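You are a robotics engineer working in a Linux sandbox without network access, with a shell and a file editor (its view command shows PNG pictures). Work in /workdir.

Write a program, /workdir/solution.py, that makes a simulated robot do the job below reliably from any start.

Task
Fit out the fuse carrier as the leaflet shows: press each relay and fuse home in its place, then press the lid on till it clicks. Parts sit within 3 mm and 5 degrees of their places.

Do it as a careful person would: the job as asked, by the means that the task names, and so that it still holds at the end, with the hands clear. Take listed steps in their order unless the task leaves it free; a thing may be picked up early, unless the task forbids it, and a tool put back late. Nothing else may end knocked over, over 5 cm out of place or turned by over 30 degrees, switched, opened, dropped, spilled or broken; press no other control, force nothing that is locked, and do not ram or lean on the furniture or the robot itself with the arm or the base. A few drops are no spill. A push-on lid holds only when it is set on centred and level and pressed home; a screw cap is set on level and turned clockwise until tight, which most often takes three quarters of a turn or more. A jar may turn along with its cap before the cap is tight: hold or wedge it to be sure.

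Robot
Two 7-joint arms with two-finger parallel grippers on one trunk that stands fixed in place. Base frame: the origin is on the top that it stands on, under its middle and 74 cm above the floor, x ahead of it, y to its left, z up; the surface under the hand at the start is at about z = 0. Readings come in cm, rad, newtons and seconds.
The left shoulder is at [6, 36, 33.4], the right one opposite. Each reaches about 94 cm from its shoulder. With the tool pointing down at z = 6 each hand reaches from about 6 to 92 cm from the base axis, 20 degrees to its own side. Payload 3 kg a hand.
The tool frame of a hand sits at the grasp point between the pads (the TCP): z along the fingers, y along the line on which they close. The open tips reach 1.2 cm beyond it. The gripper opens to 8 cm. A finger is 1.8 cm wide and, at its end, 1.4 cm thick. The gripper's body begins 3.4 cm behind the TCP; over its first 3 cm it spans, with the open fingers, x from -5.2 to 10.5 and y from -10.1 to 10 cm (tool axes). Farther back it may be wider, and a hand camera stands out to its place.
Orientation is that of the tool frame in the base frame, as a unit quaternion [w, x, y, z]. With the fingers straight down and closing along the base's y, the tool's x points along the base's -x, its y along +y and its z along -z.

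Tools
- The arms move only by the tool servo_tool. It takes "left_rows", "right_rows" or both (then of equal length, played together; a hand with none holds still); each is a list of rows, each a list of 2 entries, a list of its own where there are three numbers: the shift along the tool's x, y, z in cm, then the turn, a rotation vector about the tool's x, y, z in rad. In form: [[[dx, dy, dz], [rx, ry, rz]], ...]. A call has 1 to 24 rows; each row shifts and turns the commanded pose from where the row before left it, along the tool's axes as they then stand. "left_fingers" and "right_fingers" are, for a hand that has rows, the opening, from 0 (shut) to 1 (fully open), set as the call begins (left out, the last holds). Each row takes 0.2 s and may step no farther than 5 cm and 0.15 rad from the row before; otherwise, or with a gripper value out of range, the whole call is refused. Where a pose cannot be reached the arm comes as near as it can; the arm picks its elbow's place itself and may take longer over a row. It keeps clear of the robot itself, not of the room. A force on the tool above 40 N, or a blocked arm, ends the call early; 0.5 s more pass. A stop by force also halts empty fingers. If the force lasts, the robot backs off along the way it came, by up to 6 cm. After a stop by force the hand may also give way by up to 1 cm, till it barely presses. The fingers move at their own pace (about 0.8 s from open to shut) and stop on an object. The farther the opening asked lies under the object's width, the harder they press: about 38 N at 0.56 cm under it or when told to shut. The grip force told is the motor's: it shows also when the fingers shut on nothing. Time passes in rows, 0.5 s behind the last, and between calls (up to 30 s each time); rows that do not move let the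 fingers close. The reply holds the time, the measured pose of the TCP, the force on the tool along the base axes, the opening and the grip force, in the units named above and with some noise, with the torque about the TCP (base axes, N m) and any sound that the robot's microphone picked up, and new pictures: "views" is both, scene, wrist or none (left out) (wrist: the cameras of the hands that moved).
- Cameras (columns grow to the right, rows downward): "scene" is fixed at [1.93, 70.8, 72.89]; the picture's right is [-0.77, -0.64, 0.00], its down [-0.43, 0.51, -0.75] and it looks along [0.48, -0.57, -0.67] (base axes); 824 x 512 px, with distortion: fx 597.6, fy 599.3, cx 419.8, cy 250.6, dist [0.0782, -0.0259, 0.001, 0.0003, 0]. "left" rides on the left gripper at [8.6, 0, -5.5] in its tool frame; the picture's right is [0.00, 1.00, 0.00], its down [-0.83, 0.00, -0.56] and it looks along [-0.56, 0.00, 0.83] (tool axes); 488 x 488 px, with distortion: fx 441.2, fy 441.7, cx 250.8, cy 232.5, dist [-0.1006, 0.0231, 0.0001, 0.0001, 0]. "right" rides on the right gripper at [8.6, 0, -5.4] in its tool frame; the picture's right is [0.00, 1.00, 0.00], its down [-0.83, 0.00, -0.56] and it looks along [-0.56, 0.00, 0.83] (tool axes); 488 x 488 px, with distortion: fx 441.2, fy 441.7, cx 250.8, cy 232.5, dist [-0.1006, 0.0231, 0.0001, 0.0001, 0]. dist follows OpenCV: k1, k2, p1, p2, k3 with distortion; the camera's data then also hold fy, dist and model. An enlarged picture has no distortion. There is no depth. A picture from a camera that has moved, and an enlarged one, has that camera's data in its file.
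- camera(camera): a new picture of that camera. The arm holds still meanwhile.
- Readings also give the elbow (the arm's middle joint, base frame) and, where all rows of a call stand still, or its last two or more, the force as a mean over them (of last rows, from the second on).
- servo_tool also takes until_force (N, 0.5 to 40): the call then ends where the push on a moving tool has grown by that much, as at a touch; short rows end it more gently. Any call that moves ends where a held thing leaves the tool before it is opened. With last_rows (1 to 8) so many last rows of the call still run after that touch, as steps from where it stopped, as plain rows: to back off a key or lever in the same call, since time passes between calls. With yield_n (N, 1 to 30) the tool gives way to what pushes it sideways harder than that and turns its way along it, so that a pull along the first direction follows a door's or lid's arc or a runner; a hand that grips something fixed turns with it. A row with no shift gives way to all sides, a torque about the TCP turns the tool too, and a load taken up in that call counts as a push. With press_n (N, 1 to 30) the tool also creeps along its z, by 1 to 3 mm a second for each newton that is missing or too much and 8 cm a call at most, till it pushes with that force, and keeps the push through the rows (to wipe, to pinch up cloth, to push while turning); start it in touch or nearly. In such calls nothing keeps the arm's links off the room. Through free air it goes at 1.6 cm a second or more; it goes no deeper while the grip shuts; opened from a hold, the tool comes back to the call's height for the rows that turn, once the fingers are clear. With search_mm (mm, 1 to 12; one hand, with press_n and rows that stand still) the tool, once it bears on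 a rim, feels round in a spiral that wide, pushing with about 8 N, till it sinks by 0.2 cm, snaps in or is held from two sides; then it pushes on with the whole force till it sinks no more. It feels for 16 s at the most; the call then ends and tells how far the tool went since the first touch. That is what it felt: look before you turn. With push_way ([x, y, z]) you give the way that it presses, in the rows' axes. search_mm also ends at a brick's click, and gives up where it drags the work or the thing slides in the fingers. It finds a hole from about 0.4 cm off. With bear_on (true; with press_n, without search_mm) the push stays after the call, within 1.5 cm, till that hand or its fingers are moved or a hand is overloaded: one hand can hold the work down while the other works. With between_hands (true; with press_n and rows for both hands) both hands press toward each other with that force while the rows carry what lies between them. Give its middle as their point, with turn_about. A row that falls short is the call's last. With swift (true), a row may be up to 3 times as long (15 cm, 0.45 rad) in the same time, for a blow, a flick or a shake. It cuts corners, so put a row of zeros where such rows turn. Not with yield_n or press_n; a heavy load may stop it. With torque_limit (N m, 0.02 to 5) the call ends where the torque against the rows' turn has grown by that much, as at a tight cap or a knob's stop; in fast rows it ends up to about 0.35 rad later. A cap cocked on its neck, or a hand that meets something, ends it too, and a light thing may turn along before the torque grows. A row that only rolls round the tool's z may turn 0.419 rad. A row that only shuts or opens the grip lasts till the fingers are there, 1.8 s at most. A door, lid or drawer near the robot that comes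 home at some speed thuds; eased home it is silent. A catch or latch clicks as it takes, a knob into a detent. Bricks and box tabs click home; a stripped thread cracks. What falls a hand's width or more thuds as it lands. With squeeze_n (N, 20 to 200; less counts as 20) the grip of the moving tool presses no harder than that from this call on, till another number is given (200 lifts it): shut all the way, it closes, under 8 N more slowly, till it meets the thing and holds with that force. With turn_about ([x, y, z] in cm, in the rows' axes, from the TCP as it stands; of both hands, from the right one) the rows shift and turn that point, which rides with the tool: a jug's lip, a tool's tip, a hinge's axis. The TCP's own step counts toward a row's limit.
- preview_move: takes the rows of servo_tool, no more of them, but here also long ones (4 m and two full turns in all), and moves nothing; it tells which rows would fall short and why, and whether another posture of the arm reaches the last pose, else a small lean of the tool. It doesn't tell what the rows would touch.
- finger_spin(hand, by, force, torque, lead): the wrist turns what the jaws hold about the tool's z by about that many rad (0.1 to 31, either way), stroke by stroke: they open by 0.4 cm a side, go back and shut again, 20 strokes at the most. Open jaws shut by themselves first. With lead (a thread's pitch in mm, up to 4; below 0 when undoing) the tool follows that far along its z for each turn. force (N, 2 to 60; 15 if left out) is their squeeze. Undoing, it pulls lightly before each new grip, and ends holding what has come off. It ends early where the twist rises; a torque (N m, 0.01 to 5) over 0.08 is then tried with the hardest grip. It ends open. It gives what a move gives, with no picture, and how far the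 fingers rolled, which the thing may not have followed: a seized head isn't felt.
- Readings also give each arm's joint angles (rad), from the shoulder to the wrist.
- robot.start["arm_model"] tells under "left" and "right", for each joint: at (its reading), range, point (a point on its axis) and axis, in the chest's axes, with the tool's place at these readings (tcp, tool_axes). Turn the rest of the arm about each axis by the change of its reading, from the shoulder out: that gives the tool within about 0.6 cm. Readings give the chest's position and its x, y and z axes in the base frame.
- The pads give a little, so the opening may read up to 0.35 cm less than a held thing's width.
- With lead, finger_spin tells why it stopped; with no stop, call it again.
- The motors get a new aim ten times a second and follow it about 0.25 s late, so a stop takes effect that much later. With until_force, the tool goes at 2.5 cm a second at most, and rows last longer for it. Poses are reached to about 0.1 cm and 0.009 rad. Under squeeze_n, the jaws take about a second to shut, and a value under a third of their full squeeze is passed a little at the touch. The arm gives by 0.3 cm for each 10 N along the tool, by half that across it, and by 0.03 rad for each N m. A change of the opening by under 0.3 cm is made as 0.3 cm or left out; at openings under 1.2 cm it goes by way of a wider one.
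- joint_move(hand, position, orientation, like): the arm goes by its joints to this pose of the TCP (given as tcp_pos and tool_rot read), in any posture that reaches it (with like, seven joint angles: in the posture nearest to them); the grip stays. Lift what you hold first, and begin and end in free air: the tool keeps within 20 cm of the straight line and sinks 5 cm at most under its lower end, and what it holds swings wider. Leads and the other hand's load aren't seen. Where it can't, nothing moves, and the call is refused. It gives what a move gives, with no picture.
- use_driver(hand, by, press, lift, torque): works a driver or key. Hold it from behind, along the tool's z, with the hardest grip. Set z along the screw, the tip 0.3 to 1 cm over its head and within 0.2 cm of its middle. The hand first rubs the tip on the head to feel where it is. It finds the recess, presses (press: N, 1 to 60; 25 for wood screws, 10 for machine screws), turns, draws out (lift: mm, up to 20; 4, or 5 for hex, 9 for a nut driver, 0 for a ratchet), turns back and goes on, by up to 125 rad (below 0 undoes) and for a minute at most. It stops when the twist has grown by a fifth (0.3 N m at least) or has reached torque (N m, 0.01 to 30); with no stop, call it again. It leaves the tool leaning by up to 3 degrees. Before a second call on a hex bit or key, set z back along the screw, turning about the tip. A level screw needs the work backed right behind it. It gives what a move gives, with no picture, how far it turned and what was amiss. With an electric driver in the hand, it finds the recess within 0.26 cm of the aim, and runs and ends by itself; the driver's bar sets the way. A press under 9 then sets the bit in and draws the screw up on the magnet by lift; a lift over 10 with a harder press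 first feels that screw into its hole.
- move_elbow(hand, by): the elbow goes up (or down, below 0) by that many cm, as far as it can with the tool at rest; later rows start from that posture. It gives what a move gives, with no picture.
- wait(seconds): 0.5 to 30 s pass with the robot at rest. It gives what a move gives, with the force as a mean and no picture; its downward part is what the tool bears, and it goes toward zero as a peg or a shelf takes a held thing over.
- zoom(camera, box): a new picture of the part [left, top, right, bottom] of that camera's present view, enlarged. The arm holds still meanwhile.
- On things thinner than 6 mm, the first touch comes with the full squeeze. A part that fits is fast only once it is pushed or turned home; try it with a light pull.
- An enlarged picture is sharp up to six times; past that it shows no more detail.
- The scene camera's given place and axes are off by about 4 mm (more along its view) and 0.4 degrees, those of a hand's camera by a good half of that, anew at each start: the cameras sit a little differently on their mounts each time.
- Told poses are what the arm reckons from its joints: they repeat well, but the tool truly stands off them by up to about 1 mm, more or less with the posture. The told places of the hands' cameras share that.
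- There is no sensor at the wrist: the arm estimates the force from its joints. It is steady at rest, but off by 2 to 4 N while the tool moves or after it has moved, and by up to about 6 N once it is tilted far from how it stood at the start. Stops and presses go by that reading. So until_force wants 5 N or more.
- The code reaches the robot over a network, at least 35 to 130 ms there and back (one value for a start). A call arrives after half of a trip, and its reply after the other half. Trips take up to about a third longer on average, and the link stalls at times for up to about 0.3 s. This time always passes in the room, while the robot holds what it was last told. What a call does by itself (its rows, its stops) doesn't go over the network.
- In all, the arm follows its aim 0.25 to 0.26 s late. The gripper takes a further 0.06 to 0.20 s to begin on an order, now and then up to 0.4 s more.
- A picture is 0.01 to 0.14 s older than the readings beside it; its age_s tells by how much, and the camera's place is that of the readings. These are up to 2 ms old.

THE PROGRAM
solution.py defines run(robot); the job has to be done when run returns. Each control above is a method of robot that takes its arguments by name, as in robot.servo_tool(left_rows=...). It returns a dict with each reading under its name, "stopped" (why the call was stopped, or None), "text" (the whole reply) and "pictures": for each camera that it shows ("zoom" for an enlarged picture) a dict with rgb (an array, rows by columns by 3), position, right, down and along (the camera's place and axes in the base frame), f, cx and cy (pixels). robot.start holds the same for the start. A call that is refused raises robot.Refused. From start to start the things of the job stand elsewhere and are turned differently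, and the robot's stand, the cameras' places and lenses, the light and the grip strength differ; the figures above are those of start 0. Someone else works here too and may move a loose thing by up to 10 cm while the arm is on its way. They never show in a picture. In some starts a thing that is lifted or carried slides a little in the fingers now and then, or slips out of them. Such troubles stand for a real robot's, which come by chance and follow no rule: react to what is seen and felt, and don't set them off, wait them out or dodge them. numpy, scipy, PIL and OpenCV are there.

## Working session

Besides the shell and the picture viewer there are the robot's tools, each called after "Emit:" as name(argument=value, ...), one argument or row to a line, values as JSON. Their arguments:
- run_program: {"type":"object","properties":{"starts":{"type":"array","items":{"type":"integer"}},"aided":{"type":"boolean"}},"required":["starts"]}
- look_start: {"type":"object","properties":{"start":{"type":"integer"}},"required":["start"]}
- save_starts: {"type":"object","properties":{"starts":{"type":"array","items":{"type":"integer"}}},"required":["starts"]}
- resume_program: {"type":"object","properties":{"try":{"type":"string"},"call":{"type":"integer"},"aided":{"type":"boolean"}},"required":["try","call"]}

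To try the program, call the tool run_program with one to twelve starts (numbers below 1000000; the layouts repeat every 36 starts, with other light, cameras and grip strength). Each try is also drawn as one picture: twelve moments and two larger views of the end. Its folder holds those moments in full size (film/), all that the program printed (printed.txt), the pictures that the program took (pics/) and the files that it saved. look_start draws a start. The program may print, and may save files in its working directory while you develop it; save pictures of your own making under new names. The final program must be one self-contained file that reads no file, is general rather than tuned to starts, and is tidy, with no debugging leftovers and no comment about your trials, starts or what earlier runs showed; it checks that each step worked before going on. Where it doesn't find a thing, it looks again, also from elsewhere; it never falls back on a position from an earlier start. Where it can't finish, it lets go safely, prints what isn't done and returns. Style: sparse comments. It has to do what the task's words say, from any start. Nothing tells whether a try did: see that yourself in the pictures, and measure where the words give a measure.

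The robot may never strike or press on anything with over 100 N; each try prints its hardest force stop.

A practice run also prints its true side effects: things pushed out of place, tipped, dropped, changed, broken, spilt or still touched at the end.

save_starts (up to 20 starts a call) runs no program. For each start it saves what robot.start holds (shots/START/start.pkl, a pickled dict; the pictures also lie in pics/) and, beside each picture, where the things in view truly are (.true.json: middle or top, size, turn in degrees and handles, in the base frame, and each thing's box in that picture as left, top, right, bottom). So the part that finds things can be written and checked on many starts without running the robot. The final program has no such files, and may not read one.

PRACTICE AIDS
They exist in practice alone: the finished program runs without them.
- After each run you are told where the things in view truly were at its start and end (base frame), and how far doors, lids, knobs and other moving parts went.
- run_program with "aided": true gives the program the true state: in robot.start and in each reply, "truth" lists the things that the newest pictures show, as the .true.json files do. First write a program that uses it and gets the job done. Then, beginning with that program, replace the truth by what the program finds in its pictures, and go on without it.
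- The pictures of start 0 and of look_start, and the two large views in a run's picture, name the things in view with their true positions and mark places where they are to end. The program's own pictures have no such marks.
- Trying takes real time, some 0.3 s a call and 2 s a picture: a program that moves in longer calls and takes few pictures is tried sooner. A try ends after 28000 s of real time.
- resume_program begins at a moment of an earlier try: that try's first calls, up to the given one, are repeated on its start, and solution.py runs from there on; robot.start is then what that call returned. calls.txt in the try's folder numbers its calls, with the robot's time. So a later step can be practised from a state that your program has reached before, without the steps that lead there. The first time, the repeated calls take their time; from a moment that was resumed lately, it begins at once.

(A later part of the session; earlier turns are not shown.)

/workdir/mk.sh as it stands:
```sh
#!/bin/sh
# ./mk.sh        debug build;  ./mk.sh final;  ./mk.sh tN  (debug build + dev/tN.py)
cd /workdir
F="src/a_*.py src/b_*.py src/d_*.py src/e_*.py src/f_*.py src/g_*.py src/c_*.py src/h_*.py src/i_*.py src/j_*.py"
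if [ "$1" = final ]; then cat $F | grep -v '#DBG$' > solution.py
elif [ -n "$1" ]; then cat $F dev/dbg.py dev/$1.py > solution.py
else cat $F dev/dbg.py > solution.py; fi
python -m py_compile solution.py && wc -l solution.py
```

```bash
cd /workdir && cat src/d_vision.py; cat dev/dbg.py dev/off.py dev/rv.py tmp/g5.py tmp/ed.py
```

```text
# ---------------------------------------------------------------- pictures

WOOD = np.array([1.21, 1.0, 0.75])
# hue, its tolerance, and the saturation from which a pixel counts
HUES = {'red': (1, 8, 0.33), 'orange': (18.5, 6, 0.44), 'yellow': (46.5, 7, 0.52), 'green': (133, 28, 0.27),
        'blue': (222, 11, 0.37), 'brass': (44, 12, 0.45), 'wood': (32.5, 6, 0.25)}


def ramp(x, zero, one):
    return np.clip((x - zero) / (one - zero), 0, 1)


def white_balance(rgb):
    """Channel gains that give the bench its usual colour."""
    pixels = rgb.reshape(-1, 3)[::5].astype(float) + 1
    r, g, b = pixels.T
    bench = pixels[(r > 1.06 * g) & (g > 1.1 * b) & (r > 50) & (r < 245)]
    return WOOD / np.median(bench / bench[:, 1:2], 0) if len(bench) > 3000 else None


def camera_pose(picture):
    axes = np.c_[picture['right'], picture['down'], picture['along']]
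    return pose(picture['position'], Rotation.from_matrix(axes).as_matrix())


class View:
    """A picture without distortion, the pose of its camera (x right, y down, z along), and what may block its sight."""

    def __init__(self, picture, mount=BASE, gains=1.0):
        self.pose = camera_pose(picture) @ mount
        self.screens = []
        self.f, self.centre = picture['f'], np.array([picture['cx'], picture['cy']])
        self.rgb = cv2.GaussianBlur((picture['rgb'] * gains).astype(np.float32), (0, 0), 0.8)
        self.size = np.array(self.rgb.shape[1::-1])
        self.maps = {}

    @property
    def eye(self):
        return self.pose[:3, 3]

    def project(self, points):
        local = apply(inv(self.pose), points)
        return self.f * local[..., :2] / np.maximum(local[..., 2:], 0.1) + self.centre

    def inside(self, pixels, border=1):
        return ((pixels > border) & (pixels < self.size - 1 - border)).all(-1)

    def covers(self, solid):
        """Whether some of the solid may be in the picture."""
        T, half, radius = solid
        local, size = apply(inv(self.pose), inv(T)[:3, 3]), np.linalg.norm(half) + radius
        axis = unit(np.r_[self.size / 2 - self.centre, self.f])
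        depth = local @ axis
        return depth > -size and np.linalg.norm(local - depth * axis) < 1.3 * size + 0.71 * self.size[0] / self.f * max(depth, 0)

    def shows(self, points, border=1):
        return self.inside(self.project(points), border) & ~hidden(points, self.eye, self.screens)

    def at_height(self, pixels, z):
        flat_rays = (np.asarray(pixels, float) - self.centre) / self.f
        rays = flat_rays @ self.pose[:3, :2].T + self.pose[:3, 2]
        return self.eye + rays * ((z - self.eye[2]) / np.minimum(rays[..., 2], -0.05))[..., None]

    def scale(self, point):
        """Pixels per cm at that point."""
        return self.f / np.linalg.norm(point - self.eye)

    @staticmethod
    def sample(image, pixels):
        grid = np.asarray(pixels, np.float32)
        found = cv2.remap(image, grid.reshape(-1, grid.shape[-2], 2), None, cv2.INTER_LINEAR,
                          borderMode=cv2.BORDER_REPLICATE)
        return found.reshape(grid.shape[:-1] + image.shape[2:])

    def brightness(self):
        """How bright the bench is in this picture."""
        bench = self.rgb[..., 0][self.likeness('wood') > 0.7]
        return np.percentile(bench, 60) if len(bench) > 5000 else 140.0

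    def likeness(self, material):
        """For each pixel, from 0 to 1, how well it fits the material."""
        if material not in self.maps:
            hue, saturation, value = cv2.split(cv2.cvtColor(self.rgb + 2, cv2.COLOR_RGB2HSV))
            if material in HUES:
                middle, width, least = HUES[material]
                fit = (ramp(np.abs((hue - middle + 180) % 360 - 180), 1.5 * width, 0.6 * width)
                       * ramp(saturation, least - 0.07, least + 0.07) * ramp(value, 15, 30))
            elif material == 'black':
                fit = ramp(value, 90, 55) * ramp(saturation, 0.45, 0.3)
            elif material == 'grey':
                value *= 140 / self.brightness()
                fit = ramp(saturation, 0.27, 0.17) * ramp(value, 55, 100) * ramp(value, 240, 195)
            elif material == 'paper':
                fit = ramp(saturation, 0.28, 0.2) * ramp(value, 80, 110) * ramp(self.rgb[..., 0] - self.rgb[..., 2], 0, 5)
            else:
                fit = ramp(saturation, 0.33, 0.22) * ramp(value, 70, 105)
            self.maps[material] = fit.astype(np.float32)
        return self.maps[material]


def hidden(points, eye, solids):
    """Which points the solids screen from the eye."""
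    screened = np.zeros(points.shape[:-1], bool)
    for T, half, radius in solids:
        start = apply(T, points)
        step = 1 / (apply(T, eye) - start + 1e-9)
        a, b = (-half - 0.75 * radius - start) * step, (half + 0.75 * radius - start) * step
        screened |= np.maximum(largest(np.minimum(a, b)), 0) < np.minimum(-largest(-np.maximum(a, b)), 1)
    return screened


def find_mount(view, tool, gap):
    """How far the camera sits off its told place, from the seams between the black pads and the white fingers."""
    seam = np.r_[np.linspace((0.88, 0.925, 0.8), (0.88, 0.925, -0.2), 12),
                 np.linspace((0.5, 0.76, -0.55), (-0.6, 0.76, -0.55), 12)] + Y * gap / 2
    local = apply(inv(view.pose) @ tool, np.r_[seam, seam * [1, -1, 1]])
    outward, white = np.sign(local[:, :1]) * [1, 0], ramp(view.rgb.min(2), 50, 150)
    best = np.zeros(3)
    for span, reach in ((0.9, 7), (0.24, 3), (0.09, 1.5)):
        guesses = best + np.array(list(itertools.product(np.linspace(-span, span, 13), repeat=3)))
        moved = local - guesses[:, None]
        pixels = view.f * moved[..., :2] / moved[..., 2:] + view.centre
        contrast = (view.sample(white, pixels + reach * outward) - view.sample(white, pixels - reach * outward)).mean(1)
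        best = guesses[contrast > 0.97 * contrast.max()].mean(0)
    return best


# ---------------------------------------------------------------- fitting shapes to pictures

def spaced(a, b, pitch):
    n = max(1, int(np.linalg.norm(np.subtract(b, a)) / pitch))
    return np.linspace(a, b, 2 * n + 1)[1::2]


class Shape:
    """Rounded boxes and flat plates, kept as samples of their edges and faces."""

    def __init__(self, boxes, plates=(), pitch=0.2):
        self.solids, edges, faces = [], [], []
        for material, low, high, radius in boxes:
            middle, half = np.add(low, high) / 2, np.subtract(high, low) / 2
            for i, j, k in ((0, 1, 2), (1, 2, 0), (2, 0, 1)):
                along, u, v = BASE[i, :3], BASE[j, :3], BASE[k, :3]
                for n, m in itertools.product((u, -u), (v, -v)):
                    centre, reach = middle + (n + m) * (half - radius), along * (half[i] - radius)
                    edges += [(p, along, n, m, n + m, radius, material) for p in spaced(centre - reach, centre + reach, pitch)]
                spots = [a + b for a in spaced(-u * half, u * half, 2 * pitch) for b in spaced(-v * half, v * half, 2 * pitch)]
                faces += [(middle + n * half + p, n * 4 * half[j] * half[k] / len(spots), material)
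                          for n in (along, -along) for p in spots]
            self.solids.append(block(BASE, middle - half + 0.3 * radius + 0.02, middle + half - 0.3 * radius - 0.02))
        for material, corners, radius in plates:
            corners = np.array(corners, float)
            middle, area = corners.mean(0), np.cross(corners, np.roll(corners, -1, 0)).sum(0) / 2
            for a, b in zip(corners, np.roll(corners, -1, 0)):
                out = unit(np.cross(b - a, area))
                edges += [(p - radius * out, unit(b - a), area, -area, out, radius, material) for p in spaced(a, b, pitch)]
            faces += [((middle + p) / 2 + 0.01 * unit(n), n / len(corners), material) for n in (area, -area) for p in corners]
            half = np.maximum(np.ptp(corners, axis=0) / 2 - 0.12, 0)
            self.solids.append(block(BASE, middle - half - 0.002, middle + half + 0.002))
        self.edges = [np.array(column) for column in zip(*edges)]
        self.faces = [np.array(column) for column in zip(*faces)]

    def score(self, view, poses):
        """For each pose, the visible area in cm2 that has the right colour less the rest, and all visible area."""
        points, areas, materials = self.faces
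        R, t = poses[:, :3, :3], poses[:, None, :3, 3]
        eyes = (view.eye - t) @ R
        world = points @ R.swapaxes(1, 2) + t
        pixels = view.project(world)
        sight = eyes - points
        weight = np.maximum((sight * areas).sum(-1), 0) / np.linalg.norm(sight, axis=-1) ** 3
        weight *= np.median((eyes ** 2).sum(-1)) * view.inside(pixels)
        weight *= ~hidden(np.broadcast_to(points, sight.shape), eyes, self.solids) & ~hidden(world, view.eye, view.screens)
        fit = np.zeros(weight.shape)
        for material in set(materials):
            fit[:, materials == material] = view.sample(view.likeness(material), pixels[:, materials == material])
        return (weight * (2 * fit - 1)).sum(1), weight.sum(1)

    def outline(self, view, T):
        """The visible edge samples: points, outward directions, materials, and which are creases."""
        points, along, n, m, out, radius, materials = self.edges
        eye = apply(inv(T), view.eye)
        sight = eye - points
        facing = ((n * sight).sum(1) > 0).astype(int) + ((m * sight).sum(1) > 0)
        side = unit(np.cross(along, sight))
        side *= np.sign((side * out).sum(1) + 1e-9)[:, None]
        points = points + radius[:, None] * np.where(facing[:, None] == 2, unit(out), side)
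        keep = (facing > 0) & ~hidden(points, eye, self.solids)
        keep &= view.shows(apply(T, points + 0.05 * side), 4)
        return points[keep], along[keep], side[keep], materials[keep], facing[keep] == 2

    def matches(self, view, T, reach):
        """For visible edge samples: points, picture normals, where the edge is found, and how clearly."""
        points, along, side, materials, crease = self.outline(view, T)
        if not len(points):
            return points, np.zeros((0, 2)), np.zeros((0, 2)), np.zeros(0)
        pixels = view.project(apply(T, points))
        tangent = unit(view.project(apply(T, points + 0.01 * along)) - pixels)
        normal = tangent[:, ::-1] * [1, -1]
        normal *= np.sign(((view.project(apply(T, points + 0.01 * side)) - pixels) * normal).sum(1))[:, None]
        scale = view.scale(T[:3, 3])
        step = max(scale * min(reach / 8, 0.025), 0.7)
        n = int(reach * scale / step) + 7
        offsets = np.arange(-n, n + 1) * step
        grid = (pixels[:, None, None] + offsets[:, None] * normal[:, None, None]
                + np.linspace(-0.06, 0.06, 5)[:, None, None] * scale * tangent[:, None, None])
        colour = np.sqrt(view.sample(view.rgb, grid).mean(1) + 10)
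        slope = np.linalg.norm(colour[:, 7:-5] - colour[:, 5:-7], axis=-1)
        fit = np.zeros(colour.shape[:2])
        for material in set(materials):
            fit[materials == material] = view.sample(view.likeness(material), grid[materials == material]).mean(1)
        fit = (fit[:, :-2] + fit[:, 1:-1] + fit[:, 2:]) / 3
        inner, outer = fit[:, 1:-9], fit[:, 9:-1]
        typical = np.where(crease[:, None], 0.6 * inner * outer, (0.1 + 0.9 * inner) * (1 - 0.65 * outer))
        response = np.tanh(slope / 1.2) * typical * np.exp(-0.5 * (offsets[6:-6] / (reach * scale)) ** 2)
        response[:, 1:-1] *= (slope[:, 1:-1] >= slope[:, :-2]) & (slope[:, 1:-1] >= slope[:, 2:])
        best = response[:, 1:-1].argmax(1) + 1
        a, b, c = (slope[np.arange(len(best)), best + i] for i in (-1, 0, 1))
        found = offsets[6 + best] + step * np.clip(0.5 * (a - c) / np.minimum(a - 2 * b + c, -1e-6), -1, 1)
        return points, normal, pixels + found[:, None] * normal, response[np.arange(len(best)), best]

    def fit(self, views, T, prior, reaches=(0.5, 0.35, 0.25, 0.15, 0.1, 0.07)):
        """Moves the pose T onto the edges in the views; prior(T) gives further residuals in sigmas."""
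        support = 0.0
        for reach in reaches:
            found = [self.matches(view, T, reach) for view in views]
            clarity = np.concatenate([f[3] for f in found])

            def misses(pose_):
                return np.concatenate([((view.project(apply(pose_, points)) - target) * normal).sum(1) / view.scale(T[:3, 3])
                                       for view, (points, normal, target, _) in zip(views, found)])

            for _ in range(3):
                miss, belief = misses(T), prior(T)
                weight = np.sqrt(clarity / (1 + (3 * miss / reach) ** 2) ** 2) / (0.6 * reach)
                trials = [nudged(T, d) for d in np.eye(6) * 1e-4]
                J = np.array([np.r_[weight * (misses(trial) - miss), prior(trial) - belief] for trial in trials]).T / 1e-4
                T = nudged(T, -np.linalg.solve(J.T @ J + np.diag([1, 1, 1, 9, 9, 9]), J.T @ np.r_[weight * miss, belief]))
            support = (clarity * np.exp(-0.5 * (misses(T) / 0.04) ** 2)).sum() / max(len(clarity), 20)
        return T, support


def near(reference, cm, degrees):
    """A prior that holds a pose near the reference, with sigmas along and about the reference's axes."""
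    sigmas = np.r_[np.broadcast_to(cm, 3), np.radians(np.broadcast_to(degrees, 3))]
    back = inv(reference)

    def prior(T):
        D = back @ T
        return np.r_[D[:3, 3], cv2.Rodrigues(D[:3, :3])[0].ravel()] / sigmas
    return prior


import pickle, os, time
np.set_printoptions(precision=2, suppress=True, linewidth=170)
PICS = []
TRUTH = {}
CALLS = [0]
def trace(rig, name, a, o):
    CALLS[0] += 1
    for t in o.get('truth') or []: TRUTH[t['name']] = t
    if name == 'preview_move' and 'fall short' in o['text']: print('   PV', o['text'][:300])
    if name in ('zoom', 'camera', 'preview_move', 'wait'): return
    hs = [h for h in HANDS if h + '_rows' in a or a.get('hand') == h] or HANDS
    kw = {k.split('_')[0] if 'fing' not in k else 'f': (round(float(v), 2)) for k, v in a.items() if not k.endswith('_rows') and k not in ('hand', 'position', 'orientation', 'like', 'push_way')}
    snd = [l for l in o['text'].split('\n') if l.strip() and not l.startswith(('left_', 'right_', 'time_s', 'chest', 'left joints', 'right joints', 'stopped'))]
    for h in hs:
        print(f"  [{o['time_s']:.0f}] {name[:2]} {h[0]} {kw or ''}", o[h + '_tcp_pos'], 'F', o[h + '_force'], 'g', o[h + '_finger_gap'], (o['stopped'] or '')[:90], '|'.join(snd)[:300])
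def seen(rig, hand, picture, view):
    view.n = len(PICS); PICS.append(None)
    view.meta = dict(hand=hand, tool=rig.tool(hand), gap=rig.gap(hand), mount=rig.mount[hand], gains=np.mean(rig.tints[hand] or [1.0], 0), screens=view.screens, pic={k: v for k, v in picture.items() if k != 'rgb'})
    cv2.imwrite(f'v{view.n:03d}.png', picture['rgb'][:, :, ::-1]); pickle.dump(view.meta, open(f'v{view.n:03d}.pkl', 'wb'))
def report(tag, job, part, view, T, rating):
    im = np.clip(view.rgb, 0, 255).astype(np.uint8)[:, :, ::-1].copy()
    p, a, _, _, cr = part.shape.outline(view, T)
    for u, v, c in zip(view.project(apply(T, p - .06 * a)), view.project(apply(T, p + .06 * a)), cr):
        cv2.line(im, tuple((u * 16).astype(int)), tuple((v * 16).astype(int)), (255, 255, 0) if c else (255, 0, 255), 1, cv2.LINE_AA, 4)
    cv2.putText(im, f'{view.n} {tag} {rating:.2f}', (5, 34), 0, 1.2, (0, 0, 255), 3)
    cv2.imwrite(f'r{view.n:03d}_{tag}.jpg', im)
    pickle.dump(dict(tag=tag, colour=part.colour, T=T, rating=rating, grasp=job.grasp, pose=part.pose), open(f'r{view.n:03d}_{tag}.pkl', 'wb'))
    c = apply(T, [0, 0, (part.height - part.pins) / 2]); tr = [t for n, t in TRUTH.items() if n.startswith(part.colour)]
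    s = f"   #{view.n} {tag} {part.colour} r{rating:.2f} {c} tilt {np.degrees(np.arccos(T[2, 2])):.0f}"
    if tr: s += f" | err {c - tr[0]['centre']} tilt {tr[0]['tilt']}"
    if job.holder and tag == 'held':
        D = inv(job.grasp) @ inv(job.tool(job.holder)) @ T; s += f" | slid {D[:3, 3]} {np.degrees(rotvec(D))}"
    print(s)
def _wrap(cls, name):
    f = getattr(cls, name)
    def g(self, *a, **k):
        t = time.process_time()
        if not name.startswith('plan'): print(f'== {name}', *[x.name for x in a if hasattr(x, 'name')])
        r = f(self, *a, **k)
        if name == 'plan_pick': print(f'   plan_pick {time.process_time() - t:.1f}s', r and (r.hand, round(r.cost, 1), r.goal[:3, 3], round(np.degrees(np.arccos(-r.goal[2, 2]))), round(r.opening, 1)))
        elif name.startswith('plan'): print(f'   {name} {time.process_time() - t:.1f}s', r[2] if name == 'plan_drag' and r else '')
        return r
    setattr(cls, name, g)
for _n in 'survey find press_home put_lid_back pick_up drag put_down hand_over insert take_lid press_lid plan_pick plan_drag plan_meeting plan_put_down'.split(): _wrap(Job, _n)

KEEP = 'things carrier lid holder grasp width mount tints camera load exits clutter failures lid_home closed sights'.split()
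def snapshot(job):
    st = {k: v for k, v in job.robot.start.items() if k not in ('pictures', 'text', 'truth')}
    st['pictures'] = {h: {k: (v if k != 'rgb' else np.zeros((len(v), 1))) for k, v in job.lens[h].items()} for h in HANDS}
    d = dict(start=st, state={k: v for k, v in job.state.items() if k not in ('pictures', 'text', 'truth')}, job={k: getattr(job, k) for k in KEEP},
             parts=[(p.pose, p.leads, p.seated) for p in job.parts], held=job.held and job.held.colour, calls=CALLS[0], pics=len(PICS))
    pickle.dump(d, open(f's{CALLS[0]:04d}.pkl', 'wb')); print(f'-- call {CALLS[0]}')
class Proxy:
    def __init__(s, r, start): s.r = r; s.start = start
    def __getattr__(s, k): return getattr(s.r, k)
def restore(robot, d):
    j = Job(Proxy(robot, d['start'])); j.state.update(d['state']); j.__dict__.update(d['job'])
    for p, x in zip(j.parts, d['parts']):
        p.pose, p.leads, p.seated = x
        if p.colour == d['held']: j.held = p
    CALLS[0] = d['calls']; PICS[:] = [None] * d['pics']
    return j
exec(open('/workdir/dev/vis.py').read())
FX=pickle.load(open('/workdir/tmp/fixed.pkl','rb')); FITS=pickle.load(open('/workdir/tmp/fits.pkl','rb'))
class Fake:
    def __init__(s,n): s.start=start(n)
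def world(s):
    j=Job(Fake(s)); r=FX[s]; j.note_carrier(flat(*r['C'][:2,3],0,4.4)); j.note_lid(r['L']); j.things['leaflet']=leaflet_solids(r['F']); j.clutter=5
    for p in j.parts:
        c=[f for f in FITS if f[0]==s and f[1]==p.colour and f[2] is not None]
        if c: j.note(p,max(c,key=lambda f:f[3]-.02*abs(f[5])-.3*f[4])[2])
    return j
exec(open('/workdir/dev/vis.py').read())
def rundir(r): return _g.glob(f'/workdir/runs/{r}*')[0]
def rview(d,n):
    m=pickle.load(open(f'{d}/v{n:03d}.pkl','rb')); pic=dict(m['pic']); pic['rgb']=cv2.imread(f'{d}/v{n:03d}.png')[:,:,::-1].copy()
    v=View(pic,m['mount'],m['gains']); v.screens=m['screens']; v.meta=m; return v
def rjob(d,call):
    s=pickle.load(open(f'{d}/s{call:04d}.pkl','rb'))
    class R: start=s['start']
    j=Job(R()); j.state.update(s['state']); j.__dict__.update(s['job'])
    for p,x in zip(j.parts,s['parts']):
        p.pose,p.leads,p.seated=x
        if p.colour==s['held']: j.held=p
    return j
def report(*a): pass
exec(open('/workdir/dev/off.py').read())
out=[]
for s in range(int(sys.argv[1]),36,2):
    j=world(s)
    for p in j.parts:
        if p.pose is None: print(s,p.colour,'nopose'); continue
        t=time.process_time(); k=j.plan_pick(p); d=None
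        if k is None or k.cost>8:
            d=j.plan_drag(p)
            print(s,p.colour,p.leads[0],'tilt',round(np.degrees(np.arccos(p.pose[2,2]))),'pick',k and round(k.cost,1),'drag',d and (d[0],d[2][:2]),round(time.process_time()-t,1),flush=True)
        out.append((s,p.colour,k and k.cost,d is not None))
        j.note(p,j.socket(p))
pickle.dump(out,open(f'tmp/g5_{sys.argv[1]}.pkl','wb'))
def sub(f,a,b,n=1):
    s=open(f).read(); assert s.count(a)>=1,(f,a); open(f,'w').write(s.replace(a,b) if n==0 else s.replace(a,b,n))
def between(f,a,b,new):
    s=open(f).read(); i=s.index(a); j=s.index(b,i) if b else len(s); open(f,'w').write(s[:i]+new+s[j:])
A,B,C,D,P,F,G,S,I,J=['/workdir/src/'+n+'.py' for n in 'a_math b_kin c_rig d_vision e_parts f_fixed g_grips h_scout i_plan j_job'.split()]
```

```bash
cd /workdir && ./mk.sh && ls runs | tail -5 && df -h /workdir | tail -1
```

```text
2045 solution.py
018_start0
019_start0
020_start0
021_start0
022_start0
/dev/vda        252G  1.8G   80G   3% /
```

Emit:
run_program(
  starts=[3,5,9],
  aided=true,
)

```text
start 3: the program ran to its end; ended at 1086 s after 922 calls; force stops 0; side effects: none; picture: runs/023_start3/film.png
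truly, at the start (base frame, cm): green fan relay middle [28.7, 7.5, 1.4], turned 16.0 degrees; yellow fuel relay middle [27.3, -22.6, 1.9], turned -90.0 degrees; grey horn relay middle [11.7, -10.7, 1.4], turned -111.0 degrees; red maxi fuse middle [11.1, -20.9, 0.4], turned 108.0 degrees; blue maxi fuse middle [10.6, 2.8, 0.4], turned -69.0 degrees; orange maxi fuse middle [33.9, -23.1, 0.4], turned 88.0 degrees; fuse carrier lid middle [31.0, -35.5, 3.1], turned -90.0 degrees; leaflet middle [51.5, -7.7, 13.3], turned -79.0 degrees
truly, at the end (base frame, cm): fuse carrier lid middle [25.0, -12.0, 6.2], turned 90.0 degrees
   lid 6 [ 31.05 -35.6    4.29] [0.18 0.09 0.31]
  [1038] se l {'f': 0.0} [30.96, -32.31, 25.67] F [-0.9, 1.4, 0.0] g 0.0  
  [1040] jo l  [25.01, -12.03, 18.0] F [0.0, 1.6, 2.0] g 0.0  
   carrier left 3 [ 25.01 -12.01   4.41] [-0.23  0.    0.23]
   still yellow FUEL relay [9.67] [12.27]
   still green FAN relay [7.05] [11.46]
   still grey HORN relay [2.78] [12.47]
   #160 seated grey r0.40 [ 27.47 -16.6    5.17] tilt 1 | err [ 0.07 -0.   -0.03] tilt 1
   still blue 60 A fuse [2.44] [4.42]
   still red 50 A fuse [2.69] [4.32]
   still orange 40 A fuse [3.16] [4.26]
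  [1043] se l {'f': 0.38} [25.01, -12.05, 17.99] F [-0.1, 1.8, 2.0] g 3.0  
   PV left hand would fall short: row 1 (row 1: the arm would meet the other arm; short by 4.7 cm and 0.611 rad; another posture of the arm reaches the last pose)
   PV left hand would fall short: row 1 (row 1: the arm would meet the other arm; short by 4.2 cm and 0.489 rad; another posture of the arm reaches the last pose)
  [1045] jo l  [37.53, -10.51, 21.08] F [-0.6, 1.7, 1.3] g 3.0  
  [1049] jo l  [30.95, -35.65, 13.87] F [0.5, 1.3, 1.5] g 3.0  
   lid 6 [ 30.96 -35.37   4.42] [-0.15  0.06  0.25]
  [1052] se l  [31.13, -35.31, 12.99] F [-1.2, 0.8, 0.7] g 3.0  
  [1055] se l {'until': 10.0} [30.84, -35.4, 5.92] F [-0.2, 0.9, 1.7] g 3.0  
  [1056] se l {'f': 0.0} [30.89, -35.38, 5.94] F [-0.1, 1.8, 1.6] g 1.16  
  [1058] se l  [31.09, -35.33, 13.04] F [0.0, 2.0, -1.0] g 1.16  
-- call 900
== press_lid
  [1061] jo l  [37.63, -16.93, 77.56] F [-1.4, -0.7, 1.0] g 1.16  
  [1064] jo l  [25.07, -11.99, 15.49] F [0.2, 1.4, 0.7] g 1.16  
   lid held 4 [-0.1  -0.02  0.13] [ 1.13 -0.   -0.1 ]
  [1066] se l  [25.01, -12.0, 13.89] F [-0.3, 2.7, -0.5] g 1.16  
  [1069] se l {'until': 10.0} [24.97, -12.03, 10.54] F [0.0, 1.7, 0.5] g 1.16  
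  [1069] se l  [24.97, -12.03, 10.5] F [-0.1, 1.6, 1.0] g 1.16  
  [1073] se l {'press': 8.0} [24.95, -12.08, 9.31] F [2.0, 0.0, -0.3] g 1.16  
  [1075] se l {'press': 30.0} [24.99, -12.07, 9.01] F [-3.4, 10.4, 30.4] g 1.16  heard: snap
  [1076] se l {'f': 0.38} [24.99, -12.06, 9.0] F [-0.2, 1.0, 0.6] g 2.97  
  [1077] se l  [24.97, -11.99, 14.21] F [-1.1, 0.6, 1.2] g 2.97  
  [1078] se l  [24.97, -12.12, 15.35] F [-0.2, 1.4, -0.4] g 2.97  
-- call 917
  [1080] jo l  [30.35, -17.95, 39.73] F [-1.3, 2.5, 1.4] g 2.97  
  [1083] jo l  [58.96, 30.88, 32.54] F [-0.9, 0.6, 1.2] g 2.97  
  [1086] jo l  [32.76, 69.76, 34.31] F [-0.6, 3.4, 2.1] g 2.97  
All parts are home and the lid has clicked shut.

start 5: the program ran to its end; ended at 18934 s after 11766 calls; force stops 0; side effects: none; picture: runs/023_start5/film.png
truly, at the start (base frame, cm): green fan relay middle [27.8, 3.2, 1.9], turned 150.0 degrees; yellow fuel relay middle [41.6, 8.8, 1.4], turned -132.0 degrees; grey horn relay middle [33.7, 13.7, 1.4], turned -32.0 degrees; red maxi fuse middle [12.2, -14.9, 0.4], turned 173.0 degrees; blue maxi fuse middle [28.6, -21.3, 0.4], turned 40.0 degrees; orange maxi fuse middle [12.9, -25.5, 0.4], turned -114.0 degrees; fuse carrier lid middle [42.8, -33.7, 3.1], turned 163.0 degrees; leaflet middle [57.0, 1.9, 13.3], turned -85.0 degrees
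truly, at the end (base frame, cm): green fan relay middle [27.8, 3.2, 1.9], turned 150.0 degrees; yellow fuel relay middle [38.3, 3.7, 1.9], turned -71.0 degrees; grey horn relay middle [33.7, 13.7, 1.4], turned -32.0 degrees; red maxi fuse middle [12.2, -14.9, 0.4], turned 173.0 degrees; blue maxi fuse middle [28.6, -21.3, 0.4], turned 40.0 degrees; orange maxi fuse middle [12.9, -25.5, 0.4], turned -114.0 degrees; fuse carrier lid middle [42.8, -33.7, 3.1], turned 163.0 degrees
does with the tool turned by [-0.262, 0.0, 0.035] rad about the base axes)
the left arm has no posture for that place
   PV right hand would fall short: row 1 (row 1: the arm would meet the robot's body; short by 38.2 cm and 1.763 rad; another posture of the arm reaches the last pose)
  [18895] jo r  [37.72, -29.96, 34.79] F [-2.4, 2.1, -2.3] g 0.0  
  [18898] jo r  [16.03, -14.89, 36.2] F [-2.7, 2.1, -2.6] g 0.0  
  [18901] jo r  [-12.03, -25.02, 20.95] F [-2.5, 4.1, -2.4] g 0.0  
   PV right hand would fall short: row 1 (row 1: the arm would meet the robot's body; short by 61.3 cm and 2.845 rad; another posture of the arm reaches the last pose)
   PV right hand would fall short: row 1 (row 1: the arm would meet the robot's body; short by 61.3 cm and 2.845 rad; another posture of the arm reaches the last pose)
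  [18905] jo r  [-10.98, -21.39, 48.67] F [-2.4, 1.5, -2.7] g 0.0  
  [18907] jo r  [9.97, -37.19, 64.62] F [-3.6, 2.2, -2.1] g 0.0  
  [18910] jo r  [32.84, -69.7, 34.34] F [-2.8, 2.3, -2.2] g 0.0  
   PV left hand would fall short: row 1 (row 1: the arm would meet the robot's body; short by 72.8 cm and 0.663 rad; no clear posture reaches the last pose from here; it does with the tool turned by [-0.262, 0.0, 0.035] rad about the base axes)
the left arm has no posture for that place
   PV right hand would fall short: row 1 (row 1: the arm would meet the robot's body; short by 37.8 cm and 1.745 rad; another posture of the arm reaches the last pose)
  [18913] jo r  [14.74, -21.02, 38.13] F [-2.7, 2.3, -2.8] g 0.0  
  [18915] jo r  [-12.03, -24.96, 20.97] F [-1.8, 3.5, -1.5] g 0.0  
   PV right hand would fall short: row 1 (row 1: the arm would meet the robot's body; short by 61.1 cm and 2.827 rad; another posture of the arm reaches the last pose)
   PV right hand would fall short: row 1 (row 1: the arm would meet the robot's body; short by 61.1 cm and 2.827 rad; another posture of the arm reaches the last pose)
  [18920] jo r  [-7.03, -18.9, 49.19] F [-3.7, 2.5, -3.3] g 0.0  
  [18922] jo r  [16.63, -35.14, 62.4] F [-4.2, 2.9, -2.4] g 0.0  
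  [18925] jo r  [32.81, -69.76, 34.33] F [-3.9, 1.3, -1.4] g 0.0  
  [18928] jo l  [42.09, 30.5, 35.4] F [1.5, -0.2, -1.8] g 0.0  
Trying again: the yellow FUEL relay was not found
Giving up: the yellow FUEL relay could not be fitted
  [18934] jo l  [32.76, 69.76, 34.32] F [1.4, -1.5, -1.2] g 0.0  
Not fitted: yellow FUEL relay, green FAN relay, grey HORN relay, blue 60 A fuse, red 50 A fuse, orange 40 A fuse, lid

start 9: the program ran to its end; ended at 943 s after 851 calls; force stops 1, the hardest at 40 N; side effects: none; picture: runs/023_start9/film.png
truly, at the start (base frame, cm): green fan relay middle [17.9, 10.1, 1.4], turned -162.0 degrees; yellow fuel relay middle [13.4, -7.0, 1.4], turned 139.0 degrees; grey horn relay middle [6.3, 15.8, 1.4], turned 163.0 degrees; red maxi fuse middle [15.5, -24.6, 0.4], turned 51.0 degrees; blue maxi fuse middle [32.6, 4.8, 0.6], turned -40.0 degrees; orange maxi fuse middle [17.2, -40.8, 0.4], turned -22.0 degrees; fuse carrier lid middle [48.9, -29.0, 3.1], turned 143.0 degrees; leaflet middle [52.3, 5.2, 13.3], turned -105.0 degrees
truly, at the end (base frame, cm): green fan relay middle [32.4, -2.4, 5.2], turned -89.0 degrees; yellow fuel relay middle [32.4, -7.0, 5.2], turned -90.0 degrees; grey horn relay middle [32.3, -11.6, 5.2], turned -90.0 degrees; red maxi fuse middle [27.2, -2.4, 4.9], turned 90.0 degrees; blue maxi fuse middle [27.2, -7.0, 4.9], turned 90.0 degrees; orange maxi fuse middle [17.7, -41.2, 0.4], turned -23.0 degrees; fuse carrier lid middle [48.9, -29.0, 3.1], turned 143.0 degrees
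ht arm has no posture for that place
-- call 828
== find orange 40 A fuse
  [926] jo r  [27.5, -45.03, 36.53] F [-0.2, -1.6, 2.6] g 0.0  stops so far: 1, the hardest at 40 N
   #169 examine orange r1.16 [ 17.67 -41.08   0.44] tilt 90 | err [-0.03  0.12  0.04] tilt 87
== pick_up orange 40 A fuse
   plan_pick 0.0s None
   plan_drag 2.1s [ 6.36 -6.36  0.  ]
== drag orange 40 A fuse
  [929] se r {'f': 0.0} [27.5, -45.03, 36.53] F [-0.2, -1.6, 2.6] g 0.0  stops so far: 1, the hardest at 40 N
   PV right hand would fall short: row 1 (row 1: the arm would meet the robot's body; short by 2.1 cm and 0.035 rad; no clear posture reaches the last pose from here; it does with the tool turned by [-0.14, 0.122, 0.192] rad about the base axes)
Trying again: the right arm has no posture for that place
-- call 835
== find orange 40 A fuse
  [931] jo r  [27.5, -45.03, 36.53] F [-0.2, -1.6, 2.6] g 0.0  stops so far: 1, the hardest at 40 N
   #171 examine orange r1.16 [ 17.67 -41.08   0.44] tilt 90 | err [-0.03  0.12  0.04] tilt 87
== pick_up orange 40 A fuse
   plan_pick 0.0s None
   plan_drag 2.1s [ 6.36 -6.36  0.  ]
== drag orange 40 A fuse
  [934] se r {'f': 0.0} [27.5, -45.03, 36.53] F [-0.2, -1.6, 2.6] g 0.0  stops so far: 1, the hardest at 40 N
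   PV right hand would fall short: row 1 (row 1: the arm would meet the robot's body; short by 1.5 cm and 0.035 rad; no clear posture reaches the last pose from here; it does with the tool turned by [-0.14, 0.192, 0.14] rad about the base axes)
Trying again: the right arm has no posture for that place
-- call 842
== find orange 40 A fuse
  [936] jo r  [27.5, -45.03, 36.53] F [-0.2, -1.5, 2.5] g 0.0  stops so far: 1, the hardest at 40 N
   #173 examine orange r1.16 [ 17.67 -41.08   0.44] tilt 90 | err [-0.03  0.12  0.04] tilt 87
== pick_up orange 40 A fuse
   plan_pick 0.0s None
   plan_drag 2.1s [ 6.36 -6.36  0.  ]
== drag orange 40 A fuse
  [939] se r {'f': 0.0} [27.5, -45.03, 36.53] F [-0.2, -1.6, 2.5] g 0.0  stops so far: 1, the hardest at 40 N
   PV right hand would fall short: row 1 (row 1: the arm would meet the robot's body; short by 2.2 cm and 0.035 rad; no clear posture reaches the last pose from here; it does with the tool turned by [-0.14, 0.122, 0.192] rad about the base axes)
Trying again: the right arm has no posture for that place
Giving up: the orange 40 A fuse could not be fitted
  [943] jo r  [32.79, -69.77, 34.35] F [-1.2, -1.5, 2.3] g 0.0  stops so far: 1, the hardest at 40 N
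Not fitted: orange 40 A fuse, lid
```

```bash
cd /workdir && ls runs | tail -4 && du -sh runs/023* && for s in 3 5 9; do echo "## $s"; grep "Trying again" runs/023_start$s/printed.txt | sort | uniq -c | sort -rn | head -12; done; ls -la --time-style=full-iso runs/023_start3/printed.txt runs/023_start5/printed.txt runs/023_start9/printed.txt; ls -lat --time-style=full-iso runs/023_start3/v000.png runs/023_start5/v000.png runs/023_start9/v000.png
```

```text
022_start0
023_start3
023_start5
023_start9
120M	runs/023_start3
901M	runs/023_start5
112M	runs/023_start9
## 3
      4 Trying again: the grey HORN relay cannot be made out in the hand
      2 Trying again: the red 50 A fuse has slipped out
      2 Trying again: the left arm could not travel: the left arm did not arrive (stopped (left hand): the held thing left the tool; the commanded pose is now the measured one)
      2 Trying again: the grey HORN relay is not where it was
      2 Trying again: the grey HORN relay has slipped out
      1 Trying again: the right arm could not travel: the right arm did not arrive (stopped (right hand): the held thing left the tool; the commanded pose is now the measured one)
## 5
     36 Trying again: the yellow FUEL relay was not found
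      2 Trying again: the yellow FUEL relay is not where it was
      1 Trying again: the yellow FUEL relay has slipped out
## 9
     33 Trying again: the right arm has no posture for that place
      4 Trying again: the grey HORN relay cannot be made out in the hand
      1 Trying again: the yellow FUEL relay is not where it was
      1 Trying again: the grey HORN relay has slipped out
-rw-r--r-- 1 agent agent   62422 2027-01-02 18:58:48.637788244 +0000 runs/023_start3/printed.txt
-rw-r--r-- 1 agent agent 1118482 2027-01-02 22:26:18.850243289 +0000 runs/023_start5/printed.txt
-rw-r--r-- 1 agent agent   68494 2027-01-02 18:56:31.369189555 +0000 runs/023_start9/printed.txt
-rw-r--r-- 1 agent agent 342835 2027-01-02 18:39:27.385745801 +0000 runs/023_start9/v000.png
-rw-r--r-- 1 agent agent 290864 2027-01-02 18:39:27.325745799 +0000 runs/023_start5/v000.png
-rw-r--r-- 1 agent agent 341648 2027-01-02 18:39:26.621745773 +0000 runs/023_start3/v000.png
```

```bash
cd /workdir && grep -v '^   PV' runs/023_start5/printed.txt | head -150 | cut -c1-170
```

```text
== survey
  [2] se l {'f': 0.8} [55.18, 9.21, 40.05] F [0.9, 0.2, 0.5] g 6.4  
  [3] se r {'f': 0.8} [45.99, -34.59, 40.01] F [-1.3, 0.4, 0.4] g 6.4  
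  [7] jo r  [32.72, -69.73, 34.27] F [-1.3, -0.1, 1.7] g 6.4  
  [9] jo l  [42.03, 6.14, 39.04] F [0.0, -0.7, -0.1] g 6.4  
  [11] se l {'f': 0.0} [42.03, 6.12, 39.04] F [0.0, -0.7, 0.2] g 0.0  
  [13] jo l  [23.93, 20.17, 39.06] F [0.3, 0.2, 0.0] g 0.0  
  [15] jo l  [38.98, 39.17, 39.05] F [-0.1, -0.4, 0.0] g 0.0  
  [20] jo l  [32.73, 69.77, 34.28] F [0.4, -2.7, 1.3] g 0.0  
  [22] jo r  [41.49, -65.86, 50.68] F [-0.6, 0.8, 0.2] g 6.4  
  [26] jo r  [41.98, -6.11, 39.27] F [1.2, -0.5, 0.7] g 6.4  
  [28] se r {'f': 0.0} [42.04, -6.11, 39.26] F [0.4, -0.4, 1.4] g 0.0  
  [30] jo r  [24.04, -20.13, 39.28] F [-0.5, 0.9, 1.0] g 0.0  
  [32] jo r  [39.08, -39.14, 39.26] F [-1.5, 1.0, 1.0] g 0.0  
-- call 29
== find yellow FUEL relay
  [43] jo r  [39.77, 6.31, 21.05] F [0.3, -0.2, 1.8] g 0.0  
   #9 examine yellow r0.87 [41.42  8.7   1.42] tilt 90 | err [-0.18 -0.1   0.02] tilt 90
   #10 examine grey r0.82 [33.51 13.61  1.38] tilt 90 | err [-0.19 -0.09 -0.02] tilt 90
== pick_up yellow FUEL relay
   plan_pick 0.3s ('left', np.float64(4.0), array([40.64,  7.82,  2.22]), 10, np.float64(4.4))
  [47] jo r  [42.28, 8.41, 36.98] F [-0.7, 0.9, 0.0] g 0.0  
  [50] jo r  [57.55, -37.74, 31.9] F [0.2, 1.6, 1.8] g 0.0  
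  [53] jo r  [32.78, -69.79, 34.28] F [-0.7, -1.1, 1.0] g 0.0  
  [54] se l {'f': 0.55} [32.74, 69.76, 34.28] F [1.2, -0.8, 0.4] g 4.42  
  [56] jo l  [55.16, 27.55, 32.67] F [0.7, 1.4, -1.9] g 4.42  
  [59] jo l  [39.8, 6.87, 9.2] F [-0.2, 1.0, -0.2] g 4.42  
   #11 again yellow r0.97 [41.53  8.71  1.3 ] tilt 90 | err [-0.07 -0.09 -0.1 ] tilt 90
   #11 again2 yellow r0.98 [41.54  8.72  1.34] tilt 90 | err [-0.06 -0.08 -0.06] tilt 90
   plan_pick 0.2s ('left', np.float64(3.8), array([40.91,  8.01,  1.91]), 20, np.float64(4.4))
  [61] se l {'f': 0.55} [39.31, 6.12, 8.98] F [-0.1, 1.4, -0.3] g 4.42  
  [65] se l {'until': 10.0} [40.84, 8.02, 1.82] F [-0.2, 1.4, 0.3] g 4.42  
  [66] se l {'f': 0.0} [40.83, 8.02, 1.83] F [-0.2, 1.4, 0.3] g 2.79  
  [67] se l  [39.15, 6.07, 8.99] F [1.1, 0.6, -1.4] g 0.0 stopped in row 3 (left hand): the held thing left the tool; the commanded pose is now the  
-- call 49
Trying again: the yellow FUEL relay has slipped out
-- call 50
== find yellow FUEL relay
  [70] jo l  [42.49, 10.42, 20.83] F [0.3, 0.6, 0.6] g 0.0  
  [73] jo l  [37.63, 14.36, 31.99] F [1.1, -0.3, -0.1] g 0.0  
  [78] jo l  [38.49, -0.12, 35.38] F [0.3, 1.0, 0.4] g 0.0  
  [81] jo l  [50.55, 21.89, 35.39] F [0.9, -0.5, 0.0] g 0.0  
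  [85] jo l  [20.14, 8.6, 35.37] F [0.1, -0.3, 0.5] g 0.0  
  [90] jo l  [50.72, 34.38, 35.34] F [0.4, -0.5, -0.4] g 0.0  
  [96] jo l  [32.75, 69.74, 34.27] F [1.9, -0.2, 0.4] g 0.0  
  [99] jo r  [42.17, -30.56, 35.55] F [0.0, -0.3, 2.2] g 0.0  
  [102] jo r  [24.57, -15.83, 35.6] F [-0.8, -0.4, 2.9] g 0.0  
   #20 examine yellow r0.53 [-11.86 -27.63   1.4 ] tilt 90 | err [-50.16 -31.33  -0.5 ] tilt 180
== pick_up yellow FUEL relay
   plan_pick 0.3s ('right', np.float64(2.2), array([-12.5 , -27.63,   2.  ]), 50, np.float64(4.4))
  [106] se r {'f': 0.55} [24.58, -15.86, 35.62] F [-0.8, -0.6, 2.9] g 4.38  
   REFUSED joint_move it found no way there; nothing moved [ 1.86 -1.47  0.08  2.62  0.16  1.4  -1.46]
  [108] jo r  [9.42, -10.59, 46.05] F [0.0, -1.1, 0.8] g 4.38  
   REFUSED joint_move it found no way there; nothing moved [ 1.86 -1.47  0.08  2.62  0.16  1.4  -1.46]
  [110] jo r  [1.7, -13.03, 50.94] F [-0.5, -0.2, 1.2] g 4.38  
  [111] jo r  [-4.33, -18.45, 55.38] F [-2.4, -0.6, 0.5] g 4.38  
  [115] jo r  [-25.43, -27.59, 12.82] F [-0.6, 1.6, 0.7] g 4.38  
  [116] jo r  [-20.81, -27.59, 8.95] F [-2.0, 0.8, 1.6] g 4.38  
   #21 again yellow r-0.54 [-11.96 -27.63   1.35] tilt 90 | err [-50.26 -31.33  -0.55] tilt 180
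Trying again: the yellow FUEL relay is not where it was
-- call 86
== find yellow FUEL relay
  [119] jo r  [-13.86, -25.95, 21.0] F [-0.1, 0.9, 0.9] g 4.38  
  [121] se r {'f': 0.0} [-13.86, -25.94, 20.98] F [-0.2, 0.9, 0.9] g 0.0  
  [126] jo r  [-11.33, -20.54, 32.25] F [0.3, -0.9, 2.0] g 0.0  
  [128] jo r  [-0.92, -13.84, 44.07] F [-2.8, -0.8, 0.9] g 0.0  
  [130] jo r  [10.37, -10.58, 35.59] F [-0.4, -0.2, 2.5] g 0.0  
  [132] jo r  [24.58, -15.88, 35.65] F [-2.0, 0.0, 1.3] g 0.0  
   #26 examine yellow r0.64 [-10.53 -27.17   1.4 ] tilt 90 | err [-48.83 -30.87  -0.5 ] tilt 180
== pick_up yellow FUEL relay
   plan_pick 1.4s ('right', np.float64(5.5), array([-10.64, -26.3 ,   3.04]), 41, np.float64(4.4))
  [137] se r {'f': 0.55} [24.53, -15.86, 35.63] F [-1.4, 0.2, 1.7] g 4.38  
  [140] jo r  [2.97, -17.27, 39.43] F [1.0, 0.3, 0.2] g 4.38  
  [142] jo r  [-23.17, -16.89, 46.64] F [-1.1, 0.2, 1.5] g 4.38  
  [145] jo r  [-11.91, -20.44, 10.05] F [-1.4, 1.6, 0.3] g 4.38  
   #27 again yellow r-0.53 [-10.5  -27.19   1.41] tilt 90 | err [-48.8  -30.89  -0.49] tilt 180
Trying again: the yellow FUEL relay is not where it was
-- call 108
== find yellow FUEL relay
  [148] jo r  [-12.0, -25.03, 20.95] F [-0.4, 2.3, -0.3] g 4.38  
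  [149] se r {'f': 0.0} [-12.01, -25.02, 20.95] F [-0.7, 1.8, -0.6] g 0.0  
  [153] jo r  [-11.0, -21.5, 48.67] F [-0.8, 0.2, 0.8] g 0.0  
  [155] jo r  [9.96, -37.25, 64.6] F [-1.0, -0.8, 2.3] g 0.0  
  [158] jo r  [32.81, -69.78, 34.3] F [0.0, 0.4, 1.8] g 0.0  
the left arm has no posture for that place
  [161] jo r  [14.74, -20.98, 38.17] F [1.2, -0.1, 1.6] g 0.0  
  [163] jo r  [-12.01, -25.05, 20.98] F [-1.0, 1.6, 2.2] g 0.0  
  [166] jo r  [-19.59, -42.32, 28.36] F [-0.2, 0.0, 2.0] g 0.0  
  [168] jo r  [-16.59, -31.49, 32.23] F [-1.1, -0.7, 2.2] g 0.0  
  [172] jo r  [6.05, -12.07, 37.83] F [-0.8, -2.3, 0.7] g 0.0  
  [174] jo r  [35.56, -33.01, 39.49] F [0.4, 0.5, 0.2] g 0.0  
  [178] jo r  [32.74, -69.75, 34.32] F [0.9, -0.8, 0.9] g 0.0  
the left arm has no posture for that place
  [182] jo r  [38.17, -27.64, 35.63] F [0.6, 0.5, 0.2] g 0.0  
  [185] jo r  [13.8, -12.7, 37.76] F [-0.9, -1.0, 0.3] g 0.0  
  [188] jo r  [-13.21, -26.14, 20.99] F [0.3, 1.7, 0.3] g 0.0  
  [192] jo r  [17.0, -13.99, 49.34] F [-1.7, -0.5, 1.5] g 0.0  
  [194] jo r  [37.86, -37.2, 48.63] F [-0.8, -0.6, 2.1] g 0.0  
  [196] jo r  [32.75, -69.82, 34.29] F [-1.8, -0.4, 1.5] g 0.0  
the left arm has no posture for that place
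  [199] jo r  [15.68, -20.92, 39.32] F [-0.3, -0.2, 2.5] g 0.0  
  [202] jo r  [-13.27, -26.19, 20.95] F [0.6, 0.8, 0.4] g 0.0  
  [205] jo r  [-6.13, -14.78, 39.46] F [-1.6, -0.8, 1.2] g 0.0  
  [206] jo r  [3.09, -13.08, 36.6] F [-1.9, -0.6, 1.8] g 0.0  
  [212] jo r  [36.81, -23.89, 34.87] F [-1.9, 1.3, 2.6] g 0.0  
  [215] jo r  [32.81, -69.78, 34.27] F [-0.5, 1.4, 2.3] g 0.0  
the left arm has no posture for that place
  [219] jo r  [37.47, -29.11, 36.08] F [-0.7, 0.0, 1.4] g 0.0  
  [222] jo r  [15.38, -14.69, 36.25] F [0.5, -0.2, -0.6] g 0.0  
  [224] jo r  [-12.02, -25.05, 20.96] F [-0.1, 0.5, 3.0] g 0.0  
  [228] jo r  [-11.05, -21.49, 48.65] F [-0.5, -0.7, 0.5] g 0.0  
  [230] jo r  [9.89, -37.25, 64.62] F [-1.8, -1.9, 1.0] g 0.0  
  [233] jo r  [32.78, -69.77, 34.28] F [-0.6, 0.6, 2.7] g 0.0  
the left arm has no posture for that place
  [236] jo r  [14.71, -21.03, 38.12] F [1.1, -0.7, 1.5] g 0.0  
  [238] jo r  [-12.06, -25.01, 20.97] F [0.0, 1.0, 1.9] g 0.0  
  [242] jo r  [23.49, -20.15, 35.62] F [-1.4, -0.1, -0.1] g 0.0  
  [250] jo r  [32.7, -69.74, 34.28] F [-0.3, -0.7, 1.7] g 0.0  
the left arm has no posture for that place
  [253] jo r  [38.04, -27.32, 36.02] F [0.3, 0.2, 1.4] g 0.0  
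  [256] jo r  [13.57, -12.66, 37.76] F [0.5, 0.1, 0.3] g 0.0  
  [258] jo r  [-13.29, -26.16, 20.98] F [0.0, 1.2, 1.8] g 0.0  
  [263] jo r  [17.04, -14.0, 49.38] F [-2.1, 0.9, 2.0] g 0.0  
  [265] jo r  [37.9, -37.23, 48.65] F [0.2, -1.2, 1.9] g 0.0  
  [268] jo r  [32.9, -69.71, 34.33] F [-2.0, -1.0, 0.5] g 0.0  
the left arm has no posture for that place
  [271] jo r  [15.64, -20.86, 39.38] F [-1.4, -1.4, 2.6] g 0.0  
  [274] jo r  [-13.2, -26.16, 21.0] F [0.2, 1.5, 2.1] g 0.0  
  [277] jo r  [21.13, -17.43, 46.38] F [-1.6, -0.8, 0.5] g 0.0  
  [280] jo r  [29.01, -44.93, 41.13] F [-0.6, 1.1, 1.2] g 0.0  
  [282] jo r  [4.64, -60.41, 35.55] F [0.0, 0.2, 1.6] g 0.0  
  [287] jo r  [32.81, -69.78, 34.32] F [-0.9, -1.0, 2.0] g 0.0  
the left arm has no posture for that place
  [290] jo r  [38.17, -27.55, 35.64] F [-0.5, -0.4, 2.1] g 0.0  
  [293] jo r  [13.86, -12.73, 37.79] F [-0.7, -0.1, 1.6] g 0.0  
  [296] jo r  [-13.19, -26.14, 20.98] F [0.4, -0.1, 1.3] g 0.0  
  [300] jo r  [17.04, -14.03, 49.3] F [-1.4, -1.2, 1.5] g 0.0  
  [302] jo r  [37.9, -37.26, 48.64] F [-0.3, -0.8, 2.6] g 0.0  
  [305] jo r  [32.82, -69.68, 34.28] F [-0.4, -1.3, 2.2] g 0.0  
the left arm has no posture for that place
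  [309] jo r  [15.73, -20.99, 39.34] F [0.5, -0.7, 2.4] g 0.0  
  [311] jo r  [-13.21, -26.21, 21.0] F [-0.4, 1.9, 1.4] g 0.0  
   REFUSED joint_move it found no way there; nothing moved [ 1.14 -1.63 -0.03  2.92  0.32  1.45 -0.96]
  [314] jo r  [-3.79, -14.77, 32.87] F [-0.1, -0.3, 0.8] g 0.0  
   REFUSED joint_move it found no way there; nothing moved [ 1.14 -1.63 -0.03  2.92  0.32  1.45 -0.96]
  [315] jo r  [2.88, -14.27, 38.59] F [-1.1, -1.5, 2.0] g 0.0  
   REFUSED joint_move it found no way there; nothing moved [ 1.14 -1.63 -0.03  2.92  0.32  1.45 -0.96]
  [319] se r {'until': 15.0} [8.44, -16.84, 43.52] F [-1.7, -1.6, 0.9] g 0.0  
  [322] jo r  [26.12, -52.57, 35.57] F [0.8, -0.1, 3.0] g 0.0  
  [327] jo r  [32.84, -69.75, 34.31] F [-0.9, -1.0, 1.0] g 0.0  
```

```bash
cd /workdir && cat tmp/mo.py; python - <<'X'
import cv2,numpy as np
d='runs/023_start5/'
ims=[cv2.imread(d+f) for f in ['v012.png','v013.png','v014.png','v015.png','v019.png','r020_examine.jpg']]
ims=[cv2.resize(i,(488,488)) for i in ims]
cv2.imwrite('tmp/m.png',np.vstack([np.hstack(ims[:3]),np.hstack(ims[3:])]))
X
```

```text
import cv2,sys,numpy as np
def mont(files,out,cols=3,size=None):
    ims=[cv2.imread(f) if isinstance(f,str) else f for f in files]
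    H=max(i.shape[0] for i in ims) if size is None else size
    ims=[cv2.resize(i,(int(i.shape[1]*H/i.shape[0]),H),interpolation=cv2.INTER_AREA) for i in ims]
    W=max(i.shape[1] for i in ims)
    ims=[np.pad(i,((0,0),(0,W-i.shape[1]),(0,0))) for i in ims]
    while len(ims)%cols: ims.append(ims[0]*0)
    cv2.imwrite(out,np.vstack([np.hstack(ims[i:i+cols]) for i in range(0,len(ims),cols)]))
if __name__=='__main__':
    mont(sys.argv[4:],sys.argv[1],int(sys.argv[2]),int(sys.argv[3]))
```

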